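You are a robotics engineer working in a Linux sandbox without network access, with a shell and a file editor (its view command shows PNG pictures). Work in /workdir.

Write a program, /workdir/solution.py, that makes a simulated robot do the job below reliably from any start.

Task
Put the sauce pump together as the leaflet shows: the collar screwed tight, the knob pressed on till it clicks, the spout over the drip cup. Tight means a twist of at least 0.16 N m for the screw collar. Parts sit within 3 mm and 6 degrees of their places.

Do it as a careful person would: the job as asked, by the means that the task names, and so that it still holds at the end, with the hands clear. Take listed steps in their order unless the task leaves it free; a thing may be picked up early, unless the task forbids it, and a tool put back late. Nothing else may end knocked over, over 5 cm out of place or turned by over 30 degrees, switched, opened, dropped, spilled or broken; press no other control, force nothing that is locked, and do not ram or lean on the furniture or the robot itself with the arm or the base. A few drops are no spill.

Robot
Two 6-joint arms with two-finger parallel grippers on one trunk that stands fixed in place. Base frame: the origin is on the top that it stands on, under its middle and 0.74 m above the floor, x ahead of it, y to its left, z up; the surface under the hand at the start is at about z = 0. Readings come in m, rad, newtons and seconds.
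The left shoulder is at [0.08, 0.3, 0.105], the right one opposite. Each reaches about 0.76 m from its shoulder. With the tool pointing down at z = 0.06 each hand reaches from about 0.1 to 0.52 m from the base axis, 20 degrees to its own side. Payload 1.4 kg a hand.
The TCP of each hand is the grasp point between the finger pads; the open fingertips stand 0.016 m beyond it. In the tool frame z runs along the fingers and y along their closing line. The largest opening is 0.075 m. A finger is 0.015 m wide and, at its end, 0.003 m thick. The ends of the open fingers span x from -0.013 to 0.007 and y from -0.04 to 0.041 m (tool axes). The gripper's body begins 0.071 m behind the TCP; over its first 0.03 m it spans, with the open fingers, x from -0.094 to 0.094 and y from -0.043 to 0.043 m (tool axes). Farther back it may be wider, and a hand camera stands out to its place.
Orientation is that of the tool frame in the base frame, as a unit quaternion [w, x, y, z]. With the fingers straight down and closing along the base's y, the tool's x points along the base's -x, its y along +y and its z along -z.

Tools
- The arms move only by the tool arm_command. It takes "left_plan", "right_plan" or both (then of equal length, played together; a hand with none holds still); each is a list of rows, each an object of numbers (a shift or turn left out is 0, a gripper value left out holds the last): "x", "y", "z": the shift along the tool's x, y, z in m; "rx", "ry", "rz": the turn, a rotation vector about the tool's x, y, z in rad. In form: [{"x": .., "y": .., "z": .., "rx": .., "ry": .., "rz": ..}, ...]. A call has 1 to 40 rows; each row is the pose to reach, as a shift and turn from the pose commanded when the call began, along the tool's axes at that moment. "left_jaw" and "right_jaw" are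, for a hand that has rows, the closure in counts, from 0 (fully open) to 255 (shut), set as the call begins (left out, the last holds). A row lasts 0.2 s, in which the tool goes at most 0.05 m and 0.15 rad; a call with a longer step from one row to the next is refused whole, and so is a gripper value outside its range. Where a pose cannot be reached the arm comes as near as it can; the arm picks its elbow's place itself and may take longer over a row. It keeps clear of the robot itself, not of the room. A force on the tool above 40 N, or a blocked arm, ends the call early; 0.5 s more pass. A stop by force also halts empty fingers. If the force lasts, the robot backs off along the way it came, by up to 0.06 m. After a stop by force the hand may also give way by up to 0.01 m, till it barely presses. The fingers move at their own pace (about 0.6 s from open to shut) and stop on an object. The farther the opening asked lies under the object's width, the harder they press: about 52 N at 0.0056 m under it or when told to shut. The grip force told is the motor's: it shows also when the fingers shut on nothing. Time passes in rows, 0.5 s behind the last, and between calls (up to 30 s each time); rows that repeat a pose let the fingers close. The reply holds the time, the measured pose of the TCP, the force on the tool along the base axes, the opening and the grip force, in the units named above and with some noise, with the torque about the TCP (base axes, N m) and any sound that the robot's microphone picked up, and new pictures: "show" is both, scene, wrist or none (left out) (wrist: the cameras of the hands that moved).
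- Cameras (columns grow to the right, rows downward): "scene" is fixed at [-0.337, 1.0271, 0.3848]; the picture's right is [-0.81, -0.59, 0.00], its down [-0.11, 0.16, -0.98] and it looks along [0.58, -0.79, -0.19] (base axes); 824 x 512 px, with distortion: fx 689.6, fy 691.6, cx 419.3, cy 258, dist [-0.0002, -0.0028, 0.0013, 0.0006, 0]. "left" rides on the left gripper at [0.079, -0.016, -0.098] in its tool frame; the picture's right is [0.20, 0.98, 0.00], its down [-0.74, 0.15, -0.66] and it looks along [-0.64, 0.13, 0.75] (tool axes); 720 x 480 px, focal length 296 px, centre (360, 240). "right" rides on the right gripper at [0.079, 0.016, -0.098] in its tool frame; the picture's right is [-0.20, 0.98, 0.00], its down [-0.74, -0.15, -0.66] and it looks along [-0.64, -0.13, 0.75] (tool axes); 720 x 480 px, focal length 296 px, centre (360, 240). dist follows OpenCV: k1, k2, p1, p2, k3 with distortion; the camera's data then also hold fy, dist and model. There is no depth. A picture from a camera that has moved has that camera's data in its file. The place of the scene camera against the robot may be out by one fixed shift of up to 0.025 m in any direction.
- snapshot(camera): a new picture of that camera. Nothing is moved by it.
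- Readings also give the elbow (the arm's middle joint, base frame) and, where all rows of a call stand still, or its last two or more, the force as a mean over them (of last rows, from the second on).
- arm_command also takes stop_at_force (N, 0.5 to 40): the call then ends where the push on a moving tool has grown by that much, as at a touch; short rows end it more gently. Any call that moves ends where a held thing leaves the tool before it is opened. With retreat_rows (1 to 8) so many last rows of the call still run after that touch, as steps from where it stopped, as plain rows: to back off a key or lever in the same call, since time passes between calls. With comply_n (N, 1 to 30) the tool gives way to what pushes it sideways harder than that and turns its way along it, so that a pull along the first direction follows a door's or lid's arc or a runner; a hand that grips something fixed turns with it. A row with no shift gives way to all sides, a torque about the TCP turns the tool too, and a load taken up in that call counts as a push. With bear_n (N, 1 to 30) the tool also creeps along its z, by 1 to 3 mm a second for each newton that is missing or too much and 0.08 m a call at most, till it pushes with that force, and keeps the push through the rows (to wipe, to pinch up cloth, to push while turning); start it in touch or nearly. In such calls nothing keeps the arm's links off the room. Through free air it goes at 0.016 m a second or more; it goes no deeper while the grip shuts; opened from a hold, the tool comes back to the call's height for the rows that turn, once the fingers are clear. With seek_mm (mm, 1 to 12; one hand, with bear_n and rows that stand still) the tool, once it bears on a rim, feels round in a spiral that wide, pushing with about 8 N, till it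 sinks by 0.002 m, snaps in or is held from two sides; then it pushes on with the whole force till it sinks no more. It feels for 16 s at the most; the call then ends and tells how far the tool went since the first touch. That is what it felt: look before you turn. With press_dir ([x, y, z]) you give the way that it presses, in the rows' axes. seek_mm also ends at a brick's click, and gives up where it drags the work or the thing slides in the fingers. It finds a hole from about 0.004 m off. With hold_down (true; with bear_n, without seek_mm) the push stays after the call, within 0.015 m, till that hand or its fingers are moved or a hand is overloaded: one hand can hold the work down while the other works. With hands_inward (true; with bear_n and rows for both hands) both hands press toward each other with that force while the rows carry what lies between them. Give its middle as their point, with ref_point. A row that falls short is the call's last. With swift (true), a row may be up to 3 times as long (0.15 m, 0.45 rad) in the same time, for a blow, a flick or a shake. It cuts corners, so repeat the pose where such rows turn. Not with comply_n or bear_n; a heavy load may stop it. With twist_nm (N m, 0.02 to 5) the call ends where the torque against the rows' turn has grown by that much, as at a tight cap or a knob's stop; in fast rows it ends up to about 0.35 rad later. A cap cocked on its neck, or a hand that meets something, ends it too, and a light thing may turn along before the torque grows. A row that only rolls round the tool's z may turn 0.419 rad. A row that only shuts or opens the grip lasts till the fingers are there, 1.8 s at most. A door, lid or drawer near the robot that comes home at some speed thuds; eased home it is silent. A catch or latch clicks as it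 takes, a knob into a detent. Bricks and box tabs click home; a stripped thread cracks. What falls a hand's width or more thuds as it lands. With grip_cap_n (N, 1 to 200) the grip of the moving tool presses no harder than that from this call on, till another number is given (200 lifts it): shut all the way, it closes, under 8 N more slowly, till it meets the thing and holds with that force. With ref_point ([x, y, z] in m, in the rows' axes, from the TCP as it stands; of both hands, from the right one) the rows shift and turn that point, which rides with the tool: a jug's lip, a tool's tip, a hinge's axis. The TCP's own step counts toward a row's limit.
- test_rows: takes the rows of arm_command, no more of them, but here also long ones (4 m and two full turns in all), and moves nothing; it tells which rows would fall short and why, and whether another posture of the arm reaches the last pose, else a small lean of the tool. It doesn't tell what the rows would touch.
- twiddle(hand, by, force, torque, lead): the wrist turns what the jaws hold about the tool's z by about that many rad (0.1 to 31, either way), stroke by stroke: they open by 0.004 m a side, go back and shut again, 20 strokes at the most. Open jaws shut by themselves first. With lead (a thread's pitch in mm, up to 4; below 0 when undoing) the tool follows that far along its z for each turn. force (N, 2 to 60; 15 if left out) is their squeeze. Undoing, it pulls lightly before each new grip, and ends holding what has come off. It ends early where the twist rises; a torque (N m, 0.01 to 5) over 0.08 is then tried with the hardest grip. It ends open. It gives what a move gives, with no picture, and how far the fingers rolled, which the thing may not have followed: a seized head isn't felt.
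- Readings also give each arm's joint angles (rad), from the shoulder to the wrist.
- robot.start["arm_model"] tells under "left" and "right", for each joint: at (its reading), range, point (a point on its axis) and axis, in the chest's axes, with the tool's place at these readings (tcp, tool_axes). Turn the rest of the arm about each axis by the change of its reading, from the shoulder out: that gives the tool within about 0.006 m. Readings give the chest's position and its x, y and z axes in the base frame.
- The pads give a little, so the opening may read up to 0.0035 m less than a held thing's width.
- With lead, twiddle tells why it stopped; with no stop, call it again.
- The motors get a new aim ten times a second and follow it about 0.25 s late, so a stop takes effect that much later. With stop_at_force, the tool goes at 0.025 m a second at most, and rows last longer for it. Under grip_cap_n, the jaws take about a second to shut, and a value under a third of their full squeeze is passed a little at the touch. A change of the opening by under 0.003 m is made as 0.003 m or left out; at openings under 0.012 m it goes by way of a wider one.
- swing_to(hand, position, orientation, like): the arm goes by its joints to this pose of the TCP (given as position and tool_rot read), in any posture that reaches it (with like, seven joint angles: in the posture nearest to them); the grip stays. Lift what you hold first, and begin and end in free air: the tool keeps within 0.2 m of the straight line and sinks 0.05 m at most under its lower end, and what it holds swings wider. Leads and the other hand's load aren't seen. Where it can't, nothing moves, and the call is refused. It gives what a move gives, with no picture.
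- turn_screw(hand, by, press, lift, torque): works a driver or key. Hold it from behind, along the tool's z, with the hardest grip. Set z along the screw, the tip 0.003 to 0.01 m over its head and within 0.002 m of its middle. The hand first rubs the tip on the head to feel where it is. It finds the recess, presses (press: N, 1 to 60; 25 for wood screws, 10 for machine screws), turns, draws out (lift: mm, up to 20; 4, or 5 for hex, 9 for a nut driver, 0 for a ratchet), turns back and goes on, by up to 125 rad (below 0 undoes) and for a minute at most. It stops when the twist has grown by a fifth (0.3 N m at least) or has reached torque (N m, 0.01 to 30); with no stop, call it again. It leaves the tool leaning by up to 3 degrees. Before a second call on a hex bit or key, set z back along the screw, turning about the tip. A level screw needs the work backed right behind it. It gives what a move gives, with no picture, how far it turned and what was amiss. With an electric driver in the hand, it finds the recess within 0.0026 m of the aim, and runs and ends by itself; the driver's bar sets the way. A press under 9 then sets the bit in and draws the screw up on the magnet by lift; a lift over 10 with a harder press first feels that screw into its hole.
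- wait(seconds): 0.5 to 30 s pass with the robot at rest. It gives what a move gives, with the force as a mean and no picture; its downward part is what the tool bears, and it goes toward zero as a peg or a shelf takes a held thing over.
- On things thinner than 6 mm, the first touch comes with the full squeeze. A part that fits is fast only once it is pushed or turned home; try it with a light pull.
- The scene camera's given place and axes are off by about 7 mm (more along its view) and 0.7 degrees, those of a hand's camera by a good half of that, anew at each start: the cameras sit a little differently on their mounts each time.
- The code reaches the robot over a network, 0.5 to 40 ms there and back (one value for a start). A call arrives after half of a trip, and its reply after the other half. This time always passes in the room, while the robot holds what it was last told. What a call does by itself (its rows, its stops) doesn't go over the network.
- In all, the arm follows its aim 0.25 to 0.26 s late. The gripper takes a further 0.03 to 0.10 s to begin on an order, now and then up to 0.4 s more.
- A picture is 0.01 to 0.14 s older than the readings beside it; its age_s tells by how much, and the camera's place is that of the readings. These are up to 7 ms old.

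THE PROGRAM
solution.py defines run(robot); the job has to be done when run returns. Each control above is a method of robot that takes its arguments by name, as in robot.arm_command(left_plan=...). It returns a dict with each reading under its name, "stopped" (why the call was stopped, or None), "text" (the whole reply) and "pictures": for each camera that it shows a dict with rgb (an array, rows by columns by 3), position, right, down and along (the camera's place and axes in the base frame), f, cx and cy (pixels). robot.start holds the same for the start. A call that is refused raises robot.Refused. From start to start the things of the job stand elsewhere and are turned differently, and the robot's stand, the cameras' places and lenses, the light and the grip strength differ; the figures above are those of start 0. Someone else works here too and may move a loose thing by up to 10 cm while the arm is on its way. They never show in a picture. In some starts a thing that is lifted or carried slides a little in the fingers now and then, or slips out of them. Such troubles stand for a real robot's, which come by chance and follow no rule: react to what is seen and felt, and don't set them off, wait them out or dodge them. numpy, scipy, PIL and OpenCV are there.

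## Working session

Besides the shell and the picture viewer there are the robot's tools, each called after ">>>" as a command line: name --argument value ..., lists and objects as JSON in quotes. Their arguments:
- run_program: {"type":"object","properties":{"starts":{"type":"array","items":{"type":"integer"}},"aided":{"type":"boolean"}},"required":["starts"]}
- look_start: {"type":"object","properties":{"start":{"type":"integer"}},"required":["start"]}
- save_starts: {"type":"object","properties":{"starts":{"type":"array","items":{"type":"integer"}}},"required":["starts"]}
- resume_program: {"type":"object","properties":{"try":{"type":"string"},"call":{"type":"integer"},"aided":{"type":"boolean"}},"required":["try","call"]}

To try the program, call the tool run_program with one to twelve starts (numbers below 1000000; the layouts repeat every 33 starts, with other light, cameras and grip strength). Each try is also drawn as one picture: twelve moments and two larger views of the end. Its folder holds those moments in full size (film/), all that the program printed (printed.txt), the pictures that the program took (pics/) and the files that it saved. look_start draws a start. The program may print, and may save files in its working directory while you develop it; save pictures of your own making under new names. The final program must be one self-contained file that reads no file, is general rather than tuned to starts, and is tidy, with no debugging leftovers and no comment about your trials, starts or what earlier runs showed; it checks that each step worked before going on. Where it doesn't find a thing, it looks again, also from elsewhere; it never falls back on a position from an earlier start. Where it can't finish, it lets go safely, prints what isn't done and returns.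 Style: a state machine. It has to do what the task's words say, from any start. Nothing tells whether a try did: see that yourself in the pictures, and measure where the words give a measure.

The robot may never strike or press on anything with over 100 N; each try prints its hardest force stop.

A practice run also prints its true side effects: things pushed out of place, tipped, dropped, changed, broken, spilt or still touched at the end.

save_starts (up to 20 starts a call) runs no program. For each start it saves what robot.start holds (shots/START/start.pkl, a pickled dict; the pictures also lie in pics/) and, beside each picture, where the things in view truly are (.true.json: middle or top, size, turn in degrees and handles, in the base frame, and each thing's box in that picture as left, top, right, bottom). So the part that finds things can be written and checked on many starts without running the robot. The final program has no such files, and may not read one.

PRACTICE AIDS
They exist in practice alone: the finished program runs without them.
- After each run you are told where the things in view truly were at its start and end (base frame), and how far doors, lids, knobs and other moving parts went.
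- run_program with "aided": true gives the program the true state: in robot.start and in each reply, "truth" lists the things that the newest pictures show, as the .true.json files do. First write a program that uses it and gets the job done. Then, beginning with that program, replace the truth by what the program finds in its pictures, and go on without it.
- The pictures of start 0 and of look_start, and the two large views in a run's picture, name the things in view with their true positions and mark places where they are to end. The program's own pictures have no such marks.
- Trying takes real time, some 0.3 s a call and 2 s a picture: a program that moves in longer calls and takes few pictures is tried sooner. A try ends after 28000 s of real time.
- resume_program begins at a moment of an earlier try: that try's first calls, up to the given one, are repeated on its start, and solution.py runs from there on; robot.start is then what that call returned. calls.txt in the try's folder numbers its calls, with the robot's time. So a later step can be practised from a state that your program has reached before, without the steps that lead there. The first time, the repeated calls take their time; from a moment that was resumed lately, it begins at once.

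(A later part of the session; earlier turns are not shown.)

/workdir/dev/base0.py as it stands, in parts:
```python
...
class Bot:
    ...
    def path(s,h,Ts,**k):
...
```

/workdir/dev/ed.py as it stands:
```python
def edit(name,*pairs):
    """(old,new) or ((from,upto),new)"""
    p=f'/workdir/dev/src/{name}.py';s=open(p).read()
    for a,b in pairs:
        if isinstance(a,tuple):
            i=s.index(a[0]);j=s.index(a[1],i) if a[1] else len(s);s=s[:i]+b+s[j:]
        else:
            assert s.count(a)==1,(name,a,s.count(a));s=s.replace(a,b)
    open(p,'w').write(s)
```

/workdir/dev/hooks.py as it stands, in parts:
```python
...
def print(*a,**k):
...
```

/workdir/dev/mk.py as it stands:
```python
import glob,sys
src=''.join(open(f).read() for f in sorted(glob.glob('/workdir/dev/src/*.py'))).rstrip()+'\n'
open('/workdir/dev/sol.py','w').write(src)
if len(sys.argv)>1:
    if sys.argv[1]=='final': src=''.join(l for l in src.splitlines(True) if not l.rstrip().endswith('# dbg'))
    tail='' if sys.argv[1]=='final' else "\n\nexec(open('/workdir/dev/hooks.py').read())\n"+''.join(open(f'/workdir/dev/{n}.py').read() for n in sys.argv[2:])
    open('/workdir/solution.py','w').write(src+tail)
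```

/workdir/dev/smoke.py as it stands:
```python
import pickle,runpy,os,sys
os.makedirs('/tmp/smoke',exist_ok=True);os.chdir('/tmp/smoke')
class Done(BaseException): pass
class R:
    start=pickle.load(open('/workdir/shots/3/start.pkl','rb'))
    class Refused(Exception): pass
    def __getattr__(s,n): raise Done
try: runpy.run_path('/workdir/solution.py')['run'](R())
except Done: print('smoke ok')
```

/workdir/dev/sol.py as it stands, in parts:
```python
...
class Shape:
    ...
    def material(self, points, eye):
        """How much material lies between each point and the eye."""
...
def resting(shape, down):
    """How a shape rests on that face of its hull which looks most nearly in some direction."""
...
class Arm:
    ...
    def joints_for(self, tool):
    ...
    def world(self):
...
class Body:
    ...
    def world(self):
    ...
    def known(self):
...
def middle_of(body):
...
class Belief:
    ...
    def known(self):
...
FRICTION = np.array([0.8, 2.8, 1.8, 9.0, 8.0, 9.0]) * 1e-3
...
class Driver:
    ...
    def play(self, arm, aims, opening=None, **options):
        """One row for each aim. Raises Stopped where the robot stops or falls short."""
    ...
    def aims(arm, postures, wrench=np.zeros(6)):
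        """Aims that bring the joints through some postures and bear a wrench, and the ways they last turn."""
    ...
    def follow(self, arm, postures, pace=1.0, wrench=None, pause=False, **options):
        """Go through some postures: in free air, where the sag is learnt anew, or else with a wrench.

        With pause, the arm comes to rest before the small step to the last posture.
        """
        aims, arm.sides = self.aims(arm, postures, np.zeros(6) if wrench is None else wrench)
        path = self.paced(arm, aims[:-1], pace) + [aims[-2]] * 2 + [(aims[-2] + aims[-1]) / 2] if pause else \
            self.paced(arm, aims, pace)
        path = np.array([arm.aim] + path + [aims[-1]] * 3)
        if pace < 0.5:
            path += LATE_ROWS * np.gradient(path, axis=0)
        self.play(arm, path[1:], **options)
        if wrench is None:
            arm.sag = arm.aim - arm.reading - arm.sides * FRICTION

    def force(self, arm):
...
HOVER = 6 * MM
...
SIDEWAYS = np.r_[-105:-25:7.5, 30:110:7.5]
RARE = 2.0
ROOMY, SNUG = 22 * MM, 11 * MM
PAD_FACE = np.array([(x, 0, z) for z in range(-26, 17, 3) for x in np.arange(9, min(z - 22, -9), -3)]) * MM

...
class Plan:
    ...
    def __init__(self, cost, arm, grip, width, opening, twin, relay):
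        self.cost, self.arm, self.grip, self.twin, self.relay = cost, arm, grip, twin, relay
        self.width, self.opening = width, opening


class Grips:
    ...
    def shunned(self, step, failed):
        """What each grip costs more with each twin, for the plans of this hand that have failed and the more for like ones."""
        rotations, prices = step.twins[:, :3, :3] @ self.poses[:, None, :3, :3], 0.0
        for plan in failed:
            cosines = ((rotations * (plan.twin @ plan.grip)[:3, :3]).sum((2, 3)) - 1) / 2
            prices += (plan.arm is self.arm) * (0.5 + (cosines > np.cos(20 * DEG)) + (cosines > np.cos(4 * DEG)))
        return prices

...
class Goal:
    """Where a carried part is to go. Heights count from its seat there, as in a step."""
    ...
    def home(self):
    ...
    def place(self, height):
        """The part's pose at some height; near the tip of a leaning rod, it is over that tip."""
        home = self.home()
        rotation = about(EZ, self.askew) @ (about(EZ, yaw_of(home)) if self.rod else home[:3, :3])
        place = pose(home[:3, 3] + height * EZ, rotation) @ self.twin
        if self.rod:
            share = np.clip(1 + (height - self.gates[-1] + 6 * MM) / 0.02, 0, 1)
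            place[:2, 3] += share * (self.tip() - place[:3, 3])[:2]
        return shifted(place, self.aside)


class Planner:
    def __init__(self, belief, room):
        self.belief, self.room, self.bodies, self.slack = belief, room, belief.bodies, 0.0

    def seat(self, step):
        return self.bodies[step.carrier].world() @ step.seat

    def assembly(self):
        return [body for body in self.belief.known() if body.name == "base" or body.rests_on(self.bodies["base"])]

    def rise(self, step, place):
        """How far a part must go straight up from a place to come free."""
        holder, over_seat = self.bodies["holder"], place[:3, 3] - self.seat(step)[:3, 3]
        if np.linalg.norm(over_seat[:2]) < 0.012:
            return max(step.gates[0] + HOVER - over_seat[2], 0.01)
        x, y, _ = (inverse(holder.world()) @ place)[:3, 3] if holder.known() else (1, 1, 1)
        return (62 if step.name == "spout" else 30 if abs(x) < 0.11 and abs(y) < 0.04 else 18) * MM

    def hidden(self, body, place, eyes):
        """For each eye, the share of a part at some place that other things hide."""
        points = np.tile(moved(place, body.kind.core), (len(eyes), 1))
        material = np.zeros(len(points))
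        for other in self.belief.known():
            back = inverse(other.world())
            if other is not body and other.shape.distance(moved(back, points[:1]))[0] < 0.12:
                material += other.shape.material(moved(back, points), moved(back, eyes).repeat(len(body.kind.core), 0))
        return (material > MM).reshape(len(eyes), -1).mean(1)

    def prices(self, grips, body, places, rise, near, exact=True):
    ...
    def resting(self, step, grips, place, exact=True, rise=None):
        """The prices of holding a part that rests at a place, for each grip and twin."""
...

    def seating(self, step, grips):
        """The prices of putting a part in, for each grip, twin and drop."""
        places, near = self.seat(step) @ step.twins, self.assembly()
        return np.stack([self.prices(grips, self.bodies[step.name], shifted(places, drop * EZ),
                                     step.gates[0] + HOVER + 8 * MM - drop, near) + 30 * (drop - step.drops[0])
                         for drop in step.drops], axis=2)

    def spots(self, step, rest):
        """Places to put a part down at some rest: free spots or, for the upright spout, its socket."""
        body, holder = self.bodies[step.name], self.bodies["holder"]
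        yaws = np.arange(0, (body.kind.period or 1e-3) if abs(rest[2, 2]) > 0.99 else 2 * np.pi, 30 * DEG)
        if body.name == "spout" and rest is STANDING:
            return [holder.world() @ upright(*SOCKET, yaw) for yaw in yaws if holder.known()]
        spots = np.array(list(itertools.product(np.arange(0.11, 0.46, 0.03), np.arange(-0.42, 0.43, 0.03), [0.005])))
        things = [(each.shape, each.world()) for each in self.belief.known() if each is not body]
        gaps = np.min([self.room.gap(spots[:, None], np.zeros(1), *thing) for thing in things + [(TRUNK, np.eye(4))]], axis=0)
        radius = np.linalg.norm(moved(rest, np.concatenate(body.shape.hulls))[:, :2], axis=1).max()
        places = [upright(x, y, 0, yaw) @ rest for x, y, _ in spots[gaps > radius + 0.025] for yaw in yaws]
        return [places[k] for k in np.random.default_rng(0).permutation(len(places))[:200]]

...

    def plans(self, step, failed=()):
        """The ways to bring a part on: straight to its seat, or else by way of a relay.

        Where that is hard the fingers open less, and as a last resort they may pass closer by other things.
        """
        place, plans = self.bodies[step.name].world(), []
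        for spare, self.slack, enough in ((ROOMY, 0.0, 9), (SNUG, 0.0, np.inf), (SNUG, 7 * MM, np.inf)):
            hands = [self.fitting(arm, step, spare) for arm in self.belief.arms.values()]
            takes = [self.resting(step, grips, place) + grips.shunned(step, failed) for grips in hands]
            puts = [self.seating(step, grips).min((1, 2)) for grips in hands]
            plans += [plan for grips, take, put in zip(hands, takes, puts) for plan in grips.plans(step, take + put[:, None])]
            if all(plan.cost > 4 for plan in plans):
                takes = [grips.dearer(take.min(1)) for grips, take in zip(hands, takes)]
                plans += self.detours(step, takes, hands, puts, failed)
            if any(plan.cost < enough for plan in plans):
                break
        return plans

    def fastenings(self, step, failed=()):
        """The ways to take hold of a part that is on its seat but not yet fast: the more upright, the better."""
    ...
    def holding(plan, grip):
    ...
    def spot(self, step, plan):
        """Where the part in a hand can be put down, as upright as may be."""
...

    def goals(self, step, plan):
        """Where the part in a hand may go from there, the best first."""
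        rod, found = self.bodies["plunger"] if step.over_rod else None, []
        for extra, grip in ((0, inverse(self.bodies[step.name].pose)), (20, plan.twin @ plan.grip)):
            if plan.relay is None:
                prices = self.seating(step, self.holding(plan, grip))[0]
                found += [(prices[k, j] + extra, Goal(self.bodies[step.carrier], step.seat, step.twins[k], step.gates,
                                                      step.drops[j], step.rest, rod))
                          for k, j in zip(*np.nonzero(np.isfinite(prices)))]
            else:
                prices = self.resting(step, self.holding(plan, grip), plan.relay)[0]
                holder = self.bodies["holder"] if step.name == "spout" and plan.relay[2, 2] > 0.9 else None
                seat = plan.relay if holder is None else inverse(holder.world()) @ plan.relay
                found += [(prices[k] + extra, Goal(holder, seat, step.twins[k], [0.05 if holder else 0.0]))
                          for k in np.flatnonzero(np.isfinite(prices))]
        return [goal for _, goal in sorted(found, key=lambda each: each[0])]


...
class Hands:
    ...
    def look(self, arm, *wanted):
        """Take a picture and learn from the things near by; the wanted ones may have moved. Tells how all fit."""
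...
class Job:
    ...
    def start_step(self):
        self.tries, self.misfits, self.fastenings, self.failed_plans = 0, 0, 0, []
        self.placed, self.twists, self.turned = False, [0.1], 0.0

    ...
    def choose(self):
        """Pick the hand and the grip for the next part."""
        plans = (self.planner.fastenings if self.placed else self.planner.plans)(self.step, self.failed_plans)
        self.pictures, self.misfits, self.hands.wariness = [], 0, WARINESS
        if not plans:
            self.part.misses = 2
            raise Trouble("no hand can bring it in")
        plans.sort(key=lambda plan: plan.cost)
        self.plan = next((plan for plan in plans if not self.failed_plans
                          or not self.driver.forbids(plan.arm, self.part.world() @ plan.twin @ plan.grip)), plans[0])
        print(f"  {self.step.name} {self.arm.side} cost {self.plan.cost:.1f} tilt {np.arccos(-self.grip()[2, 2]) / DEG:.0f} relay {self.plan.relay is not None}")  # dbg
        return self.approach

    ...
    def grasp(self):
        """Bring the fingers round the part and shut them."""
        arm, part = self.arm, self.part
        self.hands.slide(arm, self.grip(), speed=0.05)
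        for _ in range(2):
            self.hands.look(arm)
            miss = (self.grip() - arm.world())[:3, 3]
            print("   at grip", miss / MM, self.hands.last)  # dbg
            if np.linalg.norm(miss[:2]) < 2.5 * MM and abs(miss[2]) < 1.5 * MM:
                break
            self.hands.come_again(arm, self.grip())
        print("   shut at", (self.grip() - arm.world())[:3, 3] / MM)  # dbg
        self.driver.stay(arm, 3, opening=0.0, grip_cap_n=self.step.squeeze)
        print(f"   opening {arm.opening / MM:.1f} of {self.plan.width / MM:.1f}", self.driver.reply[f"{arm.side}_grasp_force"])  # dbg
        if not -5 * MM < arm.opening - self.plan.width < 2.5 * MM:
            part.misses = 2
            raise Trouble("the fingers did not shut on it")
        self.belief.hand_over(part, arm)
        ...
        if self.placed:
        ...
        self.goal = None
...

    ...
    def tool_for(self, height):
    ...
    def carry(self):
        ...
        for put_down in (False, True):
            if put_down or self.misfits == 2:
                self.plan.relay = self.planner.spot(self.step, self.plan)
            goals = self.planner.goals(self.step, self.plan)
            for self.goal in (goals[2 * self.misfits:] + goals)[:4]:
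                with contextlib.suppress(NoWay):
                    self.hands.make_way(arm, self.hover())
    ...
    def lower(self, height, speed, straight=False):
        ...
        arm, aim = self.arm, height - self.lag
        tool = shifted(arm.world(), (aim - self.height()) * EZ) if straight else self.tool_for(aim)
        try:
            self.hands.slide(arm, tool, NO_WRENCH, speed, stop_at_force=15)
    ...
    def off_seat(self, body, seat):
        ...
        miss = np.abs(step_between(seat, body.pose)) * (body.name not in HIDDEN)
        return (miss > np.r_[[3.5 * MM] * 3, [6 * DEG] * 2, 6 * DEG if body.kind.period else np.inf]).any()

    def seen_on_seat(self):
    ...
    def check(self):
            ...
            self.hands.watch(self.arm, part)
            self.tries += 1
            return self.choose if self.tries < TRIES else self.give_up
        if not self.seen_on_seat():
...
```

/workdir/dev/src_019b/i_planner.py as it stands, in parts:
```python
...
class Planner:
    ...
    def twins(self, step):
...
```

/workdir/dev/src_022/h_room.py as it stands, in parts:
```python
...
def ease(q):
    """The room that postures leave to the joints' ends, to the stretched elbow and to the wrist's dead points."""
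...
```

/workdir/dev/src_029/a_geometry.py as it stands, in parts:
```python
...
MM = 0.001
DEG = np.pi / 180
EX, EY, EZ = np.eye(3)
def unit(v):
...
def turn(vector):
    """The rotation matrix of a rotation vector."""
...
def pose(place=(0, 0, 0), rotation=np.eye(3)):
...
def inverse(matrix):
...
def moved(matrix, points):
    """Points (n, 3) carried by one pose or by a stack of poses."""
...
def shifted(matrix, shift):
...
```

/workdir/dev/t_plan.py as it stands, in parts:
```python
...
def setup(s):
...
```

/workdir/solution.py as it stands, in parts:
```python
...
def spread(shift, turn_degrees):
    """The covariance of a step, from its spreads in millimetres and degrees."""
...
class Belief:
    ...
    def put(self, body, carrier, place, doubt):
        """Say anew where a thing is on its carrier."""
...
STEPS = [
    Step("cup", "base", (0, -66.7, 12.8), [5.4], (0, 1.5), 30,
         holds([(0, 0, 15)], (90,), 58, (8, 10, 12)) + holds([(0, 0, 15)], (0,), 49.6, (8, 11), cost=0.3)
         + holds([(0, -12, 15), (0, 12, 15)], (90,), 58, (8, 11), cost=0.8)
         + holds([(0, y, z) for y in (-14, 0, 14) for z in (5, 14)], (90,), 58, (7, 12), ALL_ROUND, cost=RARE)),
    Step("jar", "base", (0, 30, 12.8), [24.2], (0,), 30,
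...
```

```bash
cd /workdir/dev; export OMP_NUM_THREADS=1; cat > x.py <<'E'
from ed import edit
edit('g_driver',
('''        self.play(arm, path[1:], **options)
        if wrench is None:
            arm.sag = arm.aim - arm.reading - arm.sides * FRICTION
''','''        kept = 0.55 * arm.aim_known * np.exp(-np.abs(aims[-1] - arm.aim).max() / 0.5)
        self.play(arm, path[1:], **options)
        if wrench is None:
            arm.sag = kept * arm.sag + (1 - kept) * (arm.aim - arm.reading - arm.sides * FRICTION)
'''))
edit('i_planner',
('''        self.width, self.opening = width, opening
''','''        self.width, self.opening, self.blame = width, opening, 1.0
'''),
('''        rotations, prices = step.twins[:, :3, :3] @ self.poses[:, None, :3, :3], 0.0
''','''        rotations = step.twins[:, :3, :3] @ self.poses[:, None, :3, :3]
        prices = np.zeros(rotations.shape[:2])
'''),
('''            prices += (plan.arm is self.arm) * (0.5 + (cosines > np.cos(20 * DEG)) + (cosines > np.cos(4 * DEG)))
''','''            prices += plan.blame * (plan.arm is self.arm) * (0.5 + (cosines > np.cos(20 * DEG)) + (cosines > np.cos(4 * DEG)))
'''),
('''        return shifted(place, self.aside)

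''','''        return shifted(place, self.aside)

    def motion(self, start, end):
        """What takes the part from one height to another."""
        return pose((end - start) * EZ)


class Dip(Goal):
    """The lid's way in: aslant, with the end first that the camera sees, which then guides the other end.

    Heights are those of the upper end, as long as the lower end is where it should be.
    """

    def __init__(self, goal, end):
        super().__init__(goal.carrier, goal.seat, goal.twin, goal.gates[0] + [DIP, 0], goal.floor)
        self.end = end

    def height(self, part):
        lower, upper = moved(inverse(self.home()) @ part.world(), np.outer((1, -1), self.end))[:, 2]
        return max(upper, lower + DIP * (lower > self.gates[1] - 1.2 * MM and upper > self.gates[1] + DIP / 2))

    def place(self, height):
        level, way = max(self.floor, 2.5 * MM), unit(self.end)
        dip = np.clip(height - level, 0, DIP)
        outward = np.interp(height, (level, level + 2 * MM, level + DIP, self.gates[0] - 2 * MM), (0, 0.6, 0.6, -2)) * MM
        return super().place(height - dip / 2) @ pose(outward * way, turn(np.cross(EZ, way) * dip / (2 * self.end @ way)))

    def motion(self, start, end):
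        return self.place(end) @ inverse(self.place(start))

'''),
('''RARE = 2.0
''','''RARE = 2.0
DIP, PLUG_END = 11 * MM, 55.7 * MM * EY
'''),
(('''    def seating(self, step, grips):''','''    def spots('''),'''    def in_view(self, step, grips):
        """For each grip and twin, the share of the carrier that the camera sees past a part held over its seat."""
        shape, outline = self.bodies[step.name].shape, self.bodies[step.carrier].shape.points
        points = moved(inverse(shifted(step.seat, (step.gates[0] + HOVER) * EZ) @ step.twins), outline[::len(outline) // 60])
        shares = []
        for camera in grips.poses @ grips.arm.mount:
            local = moved(inverse(camera), points.reshape(-1, 3))
            seen = (np.abs(local[:, :2]) < FIELD * local[:, 2:]).all(1) & (shape.material(points.reshape(-1, 3), camera[:3, 3]) < MM)
            shares.append(seen.reshape(len(points), -1).mean(1))
        return np.reshape(shares, (-1, len(points)))

    def seating(self, step, grips):
        """The prices of putting a part in, for each grip, twin and drop."""
        places, near = self.seat(step) @ step.twins, self.assembly()
        blindness = 1.2 * (1 - self.in_view(step, grips) / 0.12).clip(0) if step.name == "jar" else 0
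        return np.stack([self.prices(grips, self.bodies[step.name], shifted(places, drop * EZ),
                                     step.gates[0] + HOVER + 8 * MM - drop, near) + 30 * (drop - step.drops[0]) + blindness
                         for drop in step.drops], axis=2)

'''),
('''DIP, PLUG_END =''','''FIELD = np.array([1.18, 0.78])
DIP, PLUG_END ='''),
('''    def plans(self, step, failed=()):
''','''    def plans(self, step, failed=(), misfitting=()):
'''),
('''            puts = [self.seating(step, grips).min((1, 2)) for grips in hands]
''','''            puts = [self.seating(step, grips).min((1, 2)) + grips.shunned(step, misfitting).max(1) for grips in hands]
'''),
(('''    def goals(self, step, plan):''',None),'''    def dips(self, goal, arm, grip):
        """The lid's way in aslant, if the arm can go it."""
        dip = Dip(goal, np.sign((grip @ arm.mount)[1, 3]) * PLUG_END)
        places = np.array([dip.place(height) for height in dip.gates + (HOVER + 4 * MM, 4 * MM)])
        return [dip] * bool(arm.ease(arm.joints_for(places @ grip)).min() > 0.025)

    def goals(self, step, plan, hopeful):
        """Where the part in a hand may go from there, the best first. The hopeful also count on the grip as planned."""
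        rod, found = self.bodies["plunger"] if step.over_rod else None, []
        held = inverse(self.bodies[step.name].pose)
        for extra, grip in ((0, held), (20, plan.twin @ plan.grip))[:1 + hopeful]:
            if plan.relay is None:
                prices = self.seating(step, self.holding(plan, grip))[0]
                found += [(prices[k, j] + extra, Goal(self.bodies[step.carrier], step.seat, step.twins[k], step.gates,
                                                      step.drops[j], step.rest, rod))
                          for k, j in zip(*np.nonzero(np.isfinite(prices)))]
            else:
                prices = self.resting(step, self.holding(plan, grip), plan.relay)[0]
                holder = self.bodies["holder"] if step.name == "spout" and plan.relay[2, 2] > 0.9 else None
                seat = plan.relay if holder is None else inverse(holder.world()) @ plan.relay
                found += [(prices[k] + extra, Goal(holder, seat, step.twins[k], [0.05 if holder else 0.0]))
                          for k in np.flatnonzero(np.isfinite(prices))]
        goals = [goal for _, goal in sorted(found, key=lambda each: each[0])]
        return self.dips(goals[0], plan.arm, held) + goals if goals and step.name == "lid" and plan.relay is None else goals

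'''))
edit('k_job',
('''        self.tries, self.misfits, self.fastenings, self.failed_plans = 0, 0, 0, []
''','''        self.tries, self.misfits, self.fastenings, self.relays = 0, 0, 0, 0
        self.failed_plans, self.misfitting_plans, self.origin = [], [], np.zeros(3)
'''),
(('''        plans = (self.planner.fastenings if''','''        self.pictures, self.misfits, self.hands'''),'''        if np.linalg.norm(middle_of(self.part) - self.origin) > 0.015:
            self.origin = middle_of(self.part)
            for plan in self.failed_plans:
                plan.blame /= 4
        plans = self.planner.fastenings(self.step, self.failed_plans) if self.placed else \\
            self.planner.plans(self.step, self.failed_plans, self.misfitting_plans)
'''),
('''        plans.sort(key=lambda plan: plan.cost)
''','''        plans.sort(key=lambda plan: plan.cost + 1.5 * self.relays * (plan.relay is not None))
'''),
(('''        for _ in range(2):
            self.hands.look(arm)''','''            self.hands.come_again'''),'''        for attempt in range(4):
            self.hands.look(arm)
            miss = (self.grip() - arm.world())[:3, 3]
            print("   at grip", miss / MM, self.hands.last)  # dbg
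            if miss[2] < 2 * MM if attempt > 1 else np.linalg.norm(miss[:2]) < 2.5 * MM and abs(miss[2]) < 1.5 * MM:
                break
'''),
('''            if put_down or self.misfits == 2:
                self.plan.relay = self.planner.spot(self.step, self.plan)
            goals = self.planner.goals(self.step, self.plan)
''','''            if put_down or self.misfits == 2:
                self.misfitting_plans += [self.plan] * (self.plan.relay is None and self.plan not in self.misfitting_plans)
                self.plan.relay = self.planner.spot(self.step, self.plan)
            goals = self.planner.goals(self.step, self.plan, hopeful=put_down or self.misfits != 1)
'''),
('''        tool = shifted(arm.world(), (aim - self.height()) * EZ) if straight else self.tool_for(aim)
''','''        tool = self.goal.motion(self.height(), aim) @ arm.world() if straight else self.tool_for(aim)
'''),
('''        return (miss > np.r_[[3.5 * MM] * 3, [6 * DEG] * 2, 6 * DEG if body.kind.period else np.inf]).any()
''','''        tilt, yaw = (2.5 if body.name == "lid" else 6) * DEG, 6 * DEG if body.kind.period else np.inf
        return (miss > np.r_[[3.5 * MM] * 3, tilt, 6 * DEG, yaw]).any()
'''),
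('''            self.tries += 1
            return self.choose''','''            self.tries, self.relays = self.tries + 1, self.relays + 1
            return self.choose'''),
)
E
python x.py; python mk.py; grep -n "aim_known" src/*.py; grep -n "def turn\b\|def turn(\|def pose(\|def outward\|def moved" -A7 src/a_geometry.py src/h_room.py | head -60; cat hooks.py | head -70; cat devrun.py
```

```text
src/e_belief.py:41:        self.aim, self.aim_known, self.sag, self.sides = self.reading, False, np.zeros(6), np.zeros(6)
src/g_driver.py:64:                arm.aim, arm.aim_known, arm.sides = arm.reading, False, np.zeros(6)
src/g_driver.py:105:        kept = 0.55 * arm.aim_known * np.exp(-np.abs(aims[-1] - arm.aim).max() / 0.5)
src/g_driver.py:121:        if not arm.aim_known:
src/g_driver.py:127:                arm.aim_known = not reply["stopped"]
src/a_geometry.py:28:def turn(vector):
src/a_geometry.py-29-    """The rotation matrix of a rotation vector."""
src/a_geometry.py-30-    return cv2.Rodrigues(np.asarray(vector, float))[0]
src/a_geometry.py-31-
src/a_geometry.py-32-
src/a_geometry.py-33-def turn_vector(matrix):
src/a_geometry.py-34-    return Rotation.from_matrix(matrix).as_rotvec()
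src/a_geometry.py-35-
--
src/a_geometry.py:44:def pose(place=(0, 0, 0), rotation=np.eye(3)):
src/a_geometry.py-45-    place = np.asarray(place, float)
src/a_geometry.py-46-    matrix = np.zeros(np.broadcast_shapes(place.shape[:-1], rotation.shape[:-2]) + (4, 4))
src/a_geometry.py-47-    matrix[..., :3, :3], matrix[..., :3, 3], matrix[..., 3, 3] = rotation, place, 1
src/a_geometry.py-48-    return matrix
src/a_geometry.py-49-
src/a_geometry.py-50-
src/a_geometry.py-51-def inverse(matrix):
--
src/a_geometry.py:56:def moved(matrix, points):
src/a_geometry.py-57-    """Points (n, 3) carried by one pose or by a stack of poses."""
src/a_geometry.py-58-    return points @ np.swapaxes(matrix[..., :3, :3], -1, -2) + matrix[..., None, :3, 3]
src/a_geometry.py-59-
src/a_geometry.py-60-
src/a_geometry.py-61-def shifted(matrix, shift):
src/a_geometry.py-62-    return pose(shift) @ matrix
src/a_geometry.py-63-
--
src/h_room.py:56:def outward(arm, point):
src/h_room.py-57-    return np.arctan2(*(point - arm.chain.root)[1::-1])
src/h_room.py-58-
src/h_room.py-59-
src/h_room.py-60-def ring_posture(arm, bearing, radius, height, tilt, roll=0.0, lean=0.0):
src/h_room.py-61-    """A posture round the arm's own foot; angles are in degrees and mirrored for the right arm."""
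src/h_room.py-62-    bearing, roll, lean = arm.chain.sign * DEG * np.array([bearing, roll, lean])
src/h_room.py-63-    rotation = tool_rotation(bearing, tilt * DEG) @ about(EX, lean) @ about(EZ, roll)
import pickle as _pk, time as _time, traceback as _tb, resource as _rs
np.set_printoptions(precision=2,suppress=True,linewidth=170)
cv2.setNumThreads(1)
_T0=_time.time()
def _strip(r):
    r=dict(r);r['pictures']={k:{a:b for a,b in p.items() if a!='rgb'} for k,p in r.get('pictures',{}).items()};return r
class Recorder:
    def __init__(s,robot):
        s._r=robot;s.start=robot.start;s.Refused=robot.Refused;s.f=open('log.pkl','wb');s.n=0;s.truth={};s._put('start',{},robot.start)
    def _put(s,name,k,r):
        _pk.dump((name,k,_strip(r)),s.f);s.f.flush()
        for t in r.get('truth') or []: s.truth[t['name'].split()[-1]]=t
    def __getattr__(s,name):
        def f(**k):
            if _time.time()-_T0>85*60: raise RuntimeError('practice time cap')
            r=getattr(s._r,name)(**k);s.n+=1;s._put(name,k,r);return r
        return f
import builtins as _b
_df=open('dbg.txt','w');_said=[]
def print(*a,**k):
    k.pop('file',None);_b.print(*a,**k,file=_df);_df.flush()
    t=k.get('sep',' ').join(map(str,a))
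    if t.startswith(('Trouble','Not done','The pump')) or 'no longer' in t: _said.append(t.replace("Trouble in ","").replace(" with the","").replace("'",""))
import os as _os
def _state(B):
    cov,err,bodies=B.saved()
    return (cov.astype(np.float32),err,[(getattr(c,'name',None) or getattr(c,'side',None),p) for c,p in bodies],
            [(a.reading,a.opening,a.aim,a.sag,a.sides) for a in B.arms.values()])
def _job(robot):
    rec=Recorder(robot);lf=open('looks.pkl','wb');sf=open('states.pkl','wb');old=None
    if _os.path.exists('/workdir/dev/resume.txt'):
        run,call=open('/workdir/dev/resume.txt').read().split();f=open(f'/workdir/runs/{run}/states.pkl','rb')
        while old is None or old['n']!=int(call): old=_pk.load(f)
        first=_pk.load(open(f'/workdir/runs/{run}/log.pkl','rb'))[2];now=robot.start
        for p in first['pictures'].values(): p['rgb']=np.zeros((480,720,3),np.uint8)
        rec.start=first;rec.f.seek(0);rec.f.truncate();rec._put('start',{},first)
    job=Job(rec);H=job.hands;B=job.belief;look=H.look;choose=job.choose
    def _look(arm,*wanted):
        before=_state(B);fits=look(arm,*wanted);after=_state(B)
        _pk.dump((rec.n,arm.side,[w.name for w in wanted],before,(None,)+after[1:]),lf);lf.flush();return fits
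    H.look=_look
    def _choose():
        _pk.dump(dict(n=rec.n,B=_state(B),cov=B.covariance,steps=len(job.steps),ground=job.room.ground,fence=job.room.fence,lie=[b.fallen for b in B.bodies.values()],
                      j={k:getattr(job,k) for k in ('placed','surveys','tries','fastenings','faults')}),sf);sf.flush();return choose()
    _choose.__name__='choose';job.choose=_choose
    if old:
        _,err,bodies,arms=old['B'];B.restore((old['cov'],err,[(B.bodies.get(c) or B.arms.get(c),p) for c,p in bodies]))
        for a,x in zip(B.arms.values(),arms): a.reading,a.opening,a.aim,a.sag,a.sides=x;a.aim_known=True
        for b,x in zip(B.bodies.values(),old['lie']): b.fallen=x
        job.steps=list(STEPS[-old['steps']:]);job.room.ground,job.room.fence=old['ground'],old['fence'];job.__dict__.update(old['j'])
        job.begin=job.resume;B.bodies['collar'].fast=len(job.steps)<4;B.bodies['knob'].fast=len(job.steps)<2
    return job
def _drops(job):
    """practice only: let go of chosen parts in mid carry"""
    start=_os.getcwd().split('start')[-1];todo=[]
    if _os.path.exists('/workdir/dev/drops.txt'):
        todo=next((l.split()[1:] for l in open('/workdir/dev/drops.txt') if l.split()[:1]==[start]),[])
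    D=job.driver;play=D.play;gone=[0.0]
    def _play(arm,aims,opening=None,**o):
        load=job.belief.held(arm)
        if load is None: gone[0]=0.0
        elif load.name in todo and job.goal is not None and not job.placed and not o:
            way=gone[0]+np.cumsum(np.linalg.norm(np.diff(arm.chain.forward(np.array([arm.aim,*aims]))[:,:3,3],axis=0),axis=1));gone[0]=way[-1]
            k=int(np.argmax(way>0.11))
            if way[-1]>0.11:
                todo.remove(load.name)
                if k: play(arm,aims[:k])
                print('   TEST DROP',load.name,middle_of(load)/MM);_said.append('DROP '+load.name)
                play(arm,aims[k:k+2],min(arm.opening+0.012,WIDEST));play(arm,[arm.aim]*4,0.0)
                raise Stopped('test drop')
STOP=None
def run(robot):
    t=_time.process_time();job=None
    try: job=_job(robot);_drops(job);job.run()
    except Exception: _tb.print_exc(file=_df);_df.flush();_said.append('CRASH '+_tb.format_exc()[-200:])
    _b.print(' | '.join(k for k,_ in itertools.groupby(_said))[-700:],'(cpu %.0f s, %d MB, %d calls)'%(_time.process_time()-t,_rs.getrusage(0).ru_maxrss//1024,job.driver.robot.n))
```

```bash
cd /workdir/dev; export OMP_NUM_THREADS=1; cat > x.py <<'E'
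from ed import edit
edit('i_planner',
(''' * (lower > self.gates[1] - 1.2 * MM and upper > self.gates[1] + DIP / 2))''',''' * (lower > self.gates[1] - 1.2 * MM))'''))
edit('k_job',('gate > goal.floor + 14 * MM','gate > goal.floor + 20 * MM'))
E
python x.py; python mk.py; cat > t_dip.py <<'E'
from logs import *
import t_plan
B,R,P=t_plan.setup(4)
for st in STEPS[:3]:
    b=B.bodies[st.name];t=time.time()
    pl=sorted(P.plans(st),key=lambda p:p.cost);p=pl[0];print(st.name,p.arm.side,p.cost,(p.grip[:3,3]/MM),np.arccos(-p.grip[2,2])/DEG,time.time()-t)
    if st.name=='lid': break
    B.put(b,B.bodies[st.carrier],st.seat,spread(1,1))
b.carrier,b.pose=p.arm,inverse(p.twin@p.grip)
G=P.goals(st,p,True);print([(type(g).__name__,g.floor) for g in G]);g=G[0]
b.carrier=None
for h in (25,19,17,15,14,12,9.5,8,6,5,3.5,2,0):
    b.pose=g.place(h*MM);print(h,round(g.height(b)/MM,2),(moved(inverse(g.home())@b.pose,np.outer((1,-1),g.end))/MM).ravel())
print((g.place(.025)@p.grip@p.arm.mount)[:3,3],moved(g.place(.025),g.end[None]),g.home()[:3,3])
E
python t_dip.py; echo "029_start103 165" > resume.txt; python mk.py dev devrun; python smoke.py; echo "STOP='barrel'" >> ../solution.py
```

```text
cup left 0.6522823105115754 [ 0.  0. 23.] 0.0 0.28801941871643066
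jar left 0.2961536126394551 [ 0.  0. 80.] 7.500000000000012 0.14091825485229492
lid left 4.6684306710936445 [ 0.    1.31 20.91] 7.500000000000012 0.6411125659942627
[('Goal', 0.0), ('Goal', 0.0)]
smoke okTraceback (most recent call last):
  File "/workdir/dev/t_dip.py", line 13, in <module>
    b.pose=g.place(h*MM);print(h,round(g.height(b)/MM,2),(moved(inverse(g.home())@b.pose,np.outer((1,-1),g.end))/MM).ravel())
                                                                                                         ^^^^^
AttributeError: 'Goal' object has no attribute 'end'
```

```bash
cd /workdir/dev; export OMP_NUM_THREADS=1; cat > t_dip.py <<'E'
from logs import *
import t_plan
shown=False
for s in range(0,32):
  try: B,R,P=t_plan.setup(s)
  except Exception: continue
  if not all(B.bodies[n].known() for n in ('base','lid','jar')): continue
  out=''
  for st in STEPS[:3]:
    b=B.bodies[st.name]
    if st.name!='cup':
        pl=sorted(P.plans(st),key=lambda p:p.cost);p=pl[0];out+=' %s %s %.1f y%.0f t%.0f%s'%(st.name,p.arm.side[0],p.cost,p.grip[1,3]/MM,np.arccos(-p.grip[2,2])/DEG,'*'*(p.relay is not None))
    if st.name=='lid': break
    B.put(b,B.bodies[st.carrier],st.seat,spread(1,1))
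  if p.relay is not None: print(s,out);continue
  b.carrier,b.pose=p.arm,inverse(p.twin@p.grip)
  G=P.goals(st,p,True);g=Dip(G[-1],np.sign((p.grip@p.arm.mount)[1,3])*PLUG_END)
  q=p.arm.joints_for(np.array([g.place(h*MM) for h in (29,25,12,3)])@p.grip)
  print(s,out,type(G[0]).__name__,G[0].floor,p.arm.ease(q),q[0])
  if not shown and isinstance(G[0],Dip):
    shown=True;g=G[0];b.carrier=None
    for h in (25,19,17,15,14,12,9.5,8,6,5,3.5,2,0):
        b.pose=g.place(h*MM);print(h,round(g.height(b)/MM,2),(moved(inverse(g.home())@b.pose,np.outer((1,-1),g.end))/MM).ravel())
    print((g.place(.025)@p.grip@p.arm.mount)[:3,3],moved(g.place(.025),g.end[None]),g.home()[:3,3])
E
python t_dip.py; grep -n "JOINT_LOW" src/a_geometry.py
```

```text
0  jar l 0.5 y0 t8 lid l 4.9 y-1 t8*
1  jar l 0.7 y-20 t8 lid l 1.6 y-3 t15 Dip 0.005 [0.1  0.1  0.1  0.13] [ 0.96  0.33  1.4   1.36  1.71 -1.96]
25 25.01 [  0.    53.43  14.01   0.   -57.43  24.99]
19 19.01 [  0.    53.43   8.01   0.   -57.43  18.99]
17 16.99 [  0.    53.43   6.01   0.   -57.43  16.99]
15 14.99 [  0.    56.08   5.01   0.   -54.88  14.99]
14 14.0 [  0.    56.12   5.     0.   -54.92  14.  ]
12 12.0 [  0.    56.19   5.     0.   -54.99  12.  ]
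9.5 9.5 [  0.    56.25   5.     0.   -55.05   9.5 ]
8 8.0 [  0.    56.28   5.     0.   -55.08   8.  ]
6 6.0 [ -0.   56.    5.    0.  -55.4   6. ]
5 5.0 [  0.   55.7   5.   -0.  -55.7   5. ]
3.5 3.5 [  0.   55.7   3.5  -0.  -55.7   3.5]
2 2.0 [  0.   55.7   2.   -0.  -55.7   2. ]
0 0.0 [  0.   55.7   0.   -0.  -55.7   0. ]
[0.39 0.05 0.25] [[0.39 0.03 0.12]] [0.34 0.02 0.1 ]
2  jar l 0.6 y-20 t8 lid l 1.5 y-4 t23 Dip 0.005 [0.35 0.35 0.37 0.35] [0.98 0.25 1.47 1.17 1.98 1.  ]
3  jar l 0.7 y-20 t8 lid l 1.4 y-3 t15 Dip 0.005 [0.37 0.38 0.39 0.36] [0.58 0.2  1.53 1.15 1.79 0.67]
4  jar l 0.3 y0 t8 lid l 4.7 y1 t8*
5  jar r 1.5 y-20 t30 lid r 4.6 y0 t0*
6  jar l 0.6 y0 t8 lid l 1.9 y4 t23 Dip 0.005 [0.3  0.32 0.35 0.32] [0.9  0.3  1.41 1.23 2.   1.1 ]
7  jar l 0.7 y-20 t15 lid l 0.9 y-1 t8 Dip 0.005 [0.34 0.36 0.39 0.33] [ 0.08 -0.01  1.75  1.19  1.58  0.06]
8  jar l 0.1 y0 t8 lid l 3.8 y2 t8 Dip 0.002 [0.23 0.25 0.28 0.22] [ 0.99  0.3   1.37  1.3   1.41 -0.67]
9  jar r 0.0 y0 t8 lid r 1.4 y-1 t8 Dip 0.005 [0.28 0.3  0.32 0.29] [-0.   -0.31  1.99  1.25  1.57  0.01]
10  jar l 0.5 y0 t8 lid l 4.7 y0 t0*
11  jar r 0.7 y-20 t8 lid l 3.0 y7 t38 Dip 0.005 [0.23 0.24 0.25 0.21] [ 0.65  0.53  1.17  1.    0.94 -0.88]
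12  jar l 0.1 y0 t0 lid l 1.3 y3 t15 Dip 0.005 [0.34 0.35 0.38 0.36] [ 0.78 -0.45  2.08  1.19  1.71  0.41]
13  jar l 0.7 y-20 t15 lid l 1.3 y-3 t15 Dip 0.005 [0.41 0.41 0.43 0.39] [0.5  0.13 1.61 1.12 1.77 0.59]
14  jar l 0.9 y-20 t23 lid l 1.1 y-1 t8 Dip 0.005 [0.32 0.34 0.36 0.31] [0.4  0.02 1.72 1.21 1.65 0.38]
15  jar l 0.7 y-20 t15 lid l 1.2 y-3 t15 Dip 0.005 [0.45 0.46 0.48 0.43] [ 0.54 -0.01  1.76  1.08  1.72  0.43]
16  jar l 0.8 y-20 t15 lid l 1.9 y-3 t15 Dip 0.005 [0.32 0.33 0.36 0.33] [0.89 0.18 1.54 1.21 1.84 0.9 ]
17  jar l 0.6 y-20 t8 lid l 1.8 y-1 t8 Dip 0.005 [0.3  0.31 0.34 0.28] [0.47 0.16 1.56 1.23 1.67 0.5 ]
18  jar l 2.7 y0 t0* lid r 1.1 y-3 t15 Dip 0.005 [0.43 0.45 0.47 0.42] [ 0.54 -0.    1.75  1.1   1.74  0.51]
19  jar l 3.7 y0 t0* lid r 1.3 y-1 t8 Dip 0.005 [0.32 0.33 0.36 0.31] [ 0.53 -0.03  1.76  1.21  1.65  0.4 ]
20  jar l 1.2 y-20 t23 lid l 2.4 y-4 t23 Dip 0.005 [0.11 0.11 0.11 0.14] [ 0.96  0.59  1.06  1.39  1.83 -1.95]
21  jar l 0.6 y-20 t8 lid l 1.5 y-3 t15 Dip 0.005 [0.44 0.45 0.46 0.42] [0.45 0.05 1.7  1.09 1.72 0.45]
22  jar l 3.0 y0 t8* lid r 1.0 y1 t8 Dip 0.005 [0.31 0.33 0.36 0.31] [ 0.37 -0.07  1.8   1.21  1.65  0.39]
23  jar l 0.5 y0 t8 lid l 4.5 y4 t23 Dip 0.005 [0.14 0.15 0.21 0.23] [ 1.47  0.34  1.42  1.39  1.85 -1.55]
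24  jar l 2.7 y-20 t30 lid l 1.1 y-1 t8 Dip 0.005 [0.31 0.32 0.35 0.3 ] [0.42 0.01 1.72 1.22 1.68 0.52]
25  jar l 0.6 y-20 t0 lid l 2.5 y-6 t30 Dip 0.005 [0.44 0.45 0.46 0.45] [0.96 0.07 1.71 1.03 2.09 0.97]
26  jar l 1.0 y-20 t8 lid r 2.8 y-7 t38 Dip 0.005 [0.56 0.57 0.58 0.56] [ 1.01 -0.17  2.01  0.7   2.04  0.59]
27  jar l 1.0 y0 t0 lid l 4.7 y0 t0*
28  jar r 0.3 y0 t8 lid r 5.4 y-43 t15 Dip 0.005 [0.43 0.44 0.47 0.43] [ 0.42 -0.06  1.79  1.1   1.72  0.43]
29  jar l 0.6 y-20 t8 lid l 4.8 y0 t0*
30  jar r 1.8 y-20 t30 lid l 4.2 y0 t0*
31  jar l 1.1 y-20 t15 lid l 4.5 y0 t0*
105:JOINT_LOW = np.array([-2.583, -1.536, 0.035, -1.536, 0.035, -2.059])
170:    return np.nan_to_num(np.minimum(q - JOINT_LOW, JOINT_HIGH - q).min(-1), nan=-1.0)
```

>>> resume_program --try "029_start103" --call 165

```text
start 103: the program ran to its end; ended at 296 s after 39 calls; force stops 0; side effects: none; picture: runs/032_start103/film.png
truly, at the start (base frame, m): pump base middle [0.245, 0.05, 0.019], turned 68.0 degrees; sauce jar middle [0.427, 0.396, 0.05], turned -84.0 degrees; drip cup middle [0.237, 0.379, 0.01], turned -164.0 degrees; pump lid middle [0.352, 0.247, 0.007], turned -76.0 degrees; pump barrel middle [0.235, 0.247, 0.052], turned 133.0 degrees; valve ball middle [0.147, -0.277, 0.008], turned -123.0 degrees; pump spring middle [0.417, -0.112, 0.031], turned -20.0 degrees; pump plunger middle [0.496, -0.206, 0.043], turned -87.0 degrees; portion ring middle [0.428, -0.281, 0.007], turned 47.0 degrees; pump spout middle [0.327, -0.241, 0.077], turned -54.0 degrees; screw collar middle [0.453, 0.068, 0.009], turned -71.0 degrees; pump knob middle [0.422, -0.354, 0.014], turned 148.0 degrees; drying holder middle [0.3, -0.169, 0.029], turned -56.0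 degrees; leaflet middle [0.599, 0.059, 0.133], turned -90.0 degrees
truly, at the end (base frame, m): pump base middle [0.245, 0.05, 0.019], turned 68.0 degrees; sauce jar middle [0.217, 0.061, 0.063], turned -111.0 degrees; pump lid middle [0.217, 0.06, 0.112], turned 69.0 degrees; pump barrel middle [0.235, 0.247, 0.052], turned 133.0 degrees; valve ball middle [0.147, -0.277, 0.008], turned -123.0 degrees; pump plunger middle [0.496, -0.206, 0.043], turned -87.0 degrees; portion ring middle [0.428, -0.281, 0.007], turned 47.0 degrees; pump spout middle [0.327, -0.241, 0.077], turned -54.0 degrees; screw collar middle [0.453, 0.068, 0.009], turned -71.0 degrees; pump knob middle [0.422, -0.354, 0.014], turned 148.0 degrees; drying holder middle [0.3, -0.169, 0.029], turned -56.0 degrees; leaflet middle [0.599, 0.059, 0.133], turned -90.0 degrees
 (cpu 4 s, 225 MB, 39 calls)
```

```bash
cd /workdir/runs/032_start103; cut -c1-150 dbg.txt
```

```text
0 #0 resume
0 #0 choose
  lid left cost 1.3 tilt 7 relay False
0 #0 approach
   align [-0.46 -0.02 -0.04] 0.5 lid0.67/421 bar0.60/119
240 #7 grasp
   at grip [1.63 0.23 1.3 ] lid0.67/439 bar0.59/125
   shut at [1.63 0.23 1.3 ]
   opening 57.1 of 58.0 39.4
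244 #10 lift
   held [-0.04 -0.63  1.35 -0.1   0.18 -0.11] lid0.64/381 bar0.61/140 hold 0.84/0.84
246 #12 carry
252 #16 insert
   align [ 0.6   0.05 -0.35] 0.5 lid0.58/381 bas0.50/118 jar0.73/108 bar0.55/160 hold 0.72/0.72
   align [ 0.79 -0.16 -0.56] 0.2 lid0.59/381 bas0.53/124 jar0.74/109 bar0.54/172 hold 0.73/0.73
   align [ 1.5   0.34 -0.11] 0.4 lid0.59/382 bas0.53/127 jar0.72/108 bar0.54/187 hold 0.74/0.74
   align [0.79 0.03 0.66] 0.1 lid0.58/380 bas0.57/126 jar0.75/108 bar0.55/182 hold 0.72/0.72
   to 20.5: 20.6 [1.01 0.39] [ 0.04 -0.15  0.07] 0.2 N
   to 16.6: 17.2 [0.39 0.68] [ 0.04 -0.16  0.08] -0.3 N
   to 13.2: 13.2 [0.04 1.16] [ 0.13  0.05 -0.06] -3.3 N
   seen 13.8 lid0.45/381 bas0.42/217 jar0.75/68 bar0.51/167
   to 14.0: 13.8 [0.33 0.21] [0.09 0.05 0.13] -1.0 N
   to 12.0: 12.0 [-0.15  0.15] [-0.01 -0.06  0.02] -2.4 N
   to 9.5: 9.4 [-0.01  0.5 ] [-0.09 -0.21  0.07] -2.4 N
   to 5.4: 5.6 [0.15 1.  ] [-0.05 -0.07  0.16] 1.3 N
   seen 6.3 lid0.43/380 bas0.33/278 jar0.70/65 bar0.55/185
   to 4.0: 5.9 [-0.62 -0.28] [0.21 0.72 0.1 ] 0.7 N
291 #35 release
296 #38 check
   seated [-0.2  -0.06  0.17 -0.2  -0.07 -0.08] bas0.41/337 jar0.62/45 lid0.55/425 bar0.42/348 
The lid is in place.
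```

```bash
cd /workdir/dev; export OMP_NUM_THREADS=1; rm -f resume.txt drops.txt; python mk.py; python mk.py dev devrun; python smoke.py; tail -3 ../solution.py | cut -c1-80; rm -rf src_033; cp -r src src_033; cp ../solution.py solution_033.py
```

```text
smoke ok
    try: job=_job(robot);_drops(job);job.run()
    except Exception: _tb.print_exc(file=_df);_df.flush();_said.append('CRASH '+
    _b.print(' | '.join(k for k,_ in itertools.groupby(_said))[-700:],'(cpu %.0f
```

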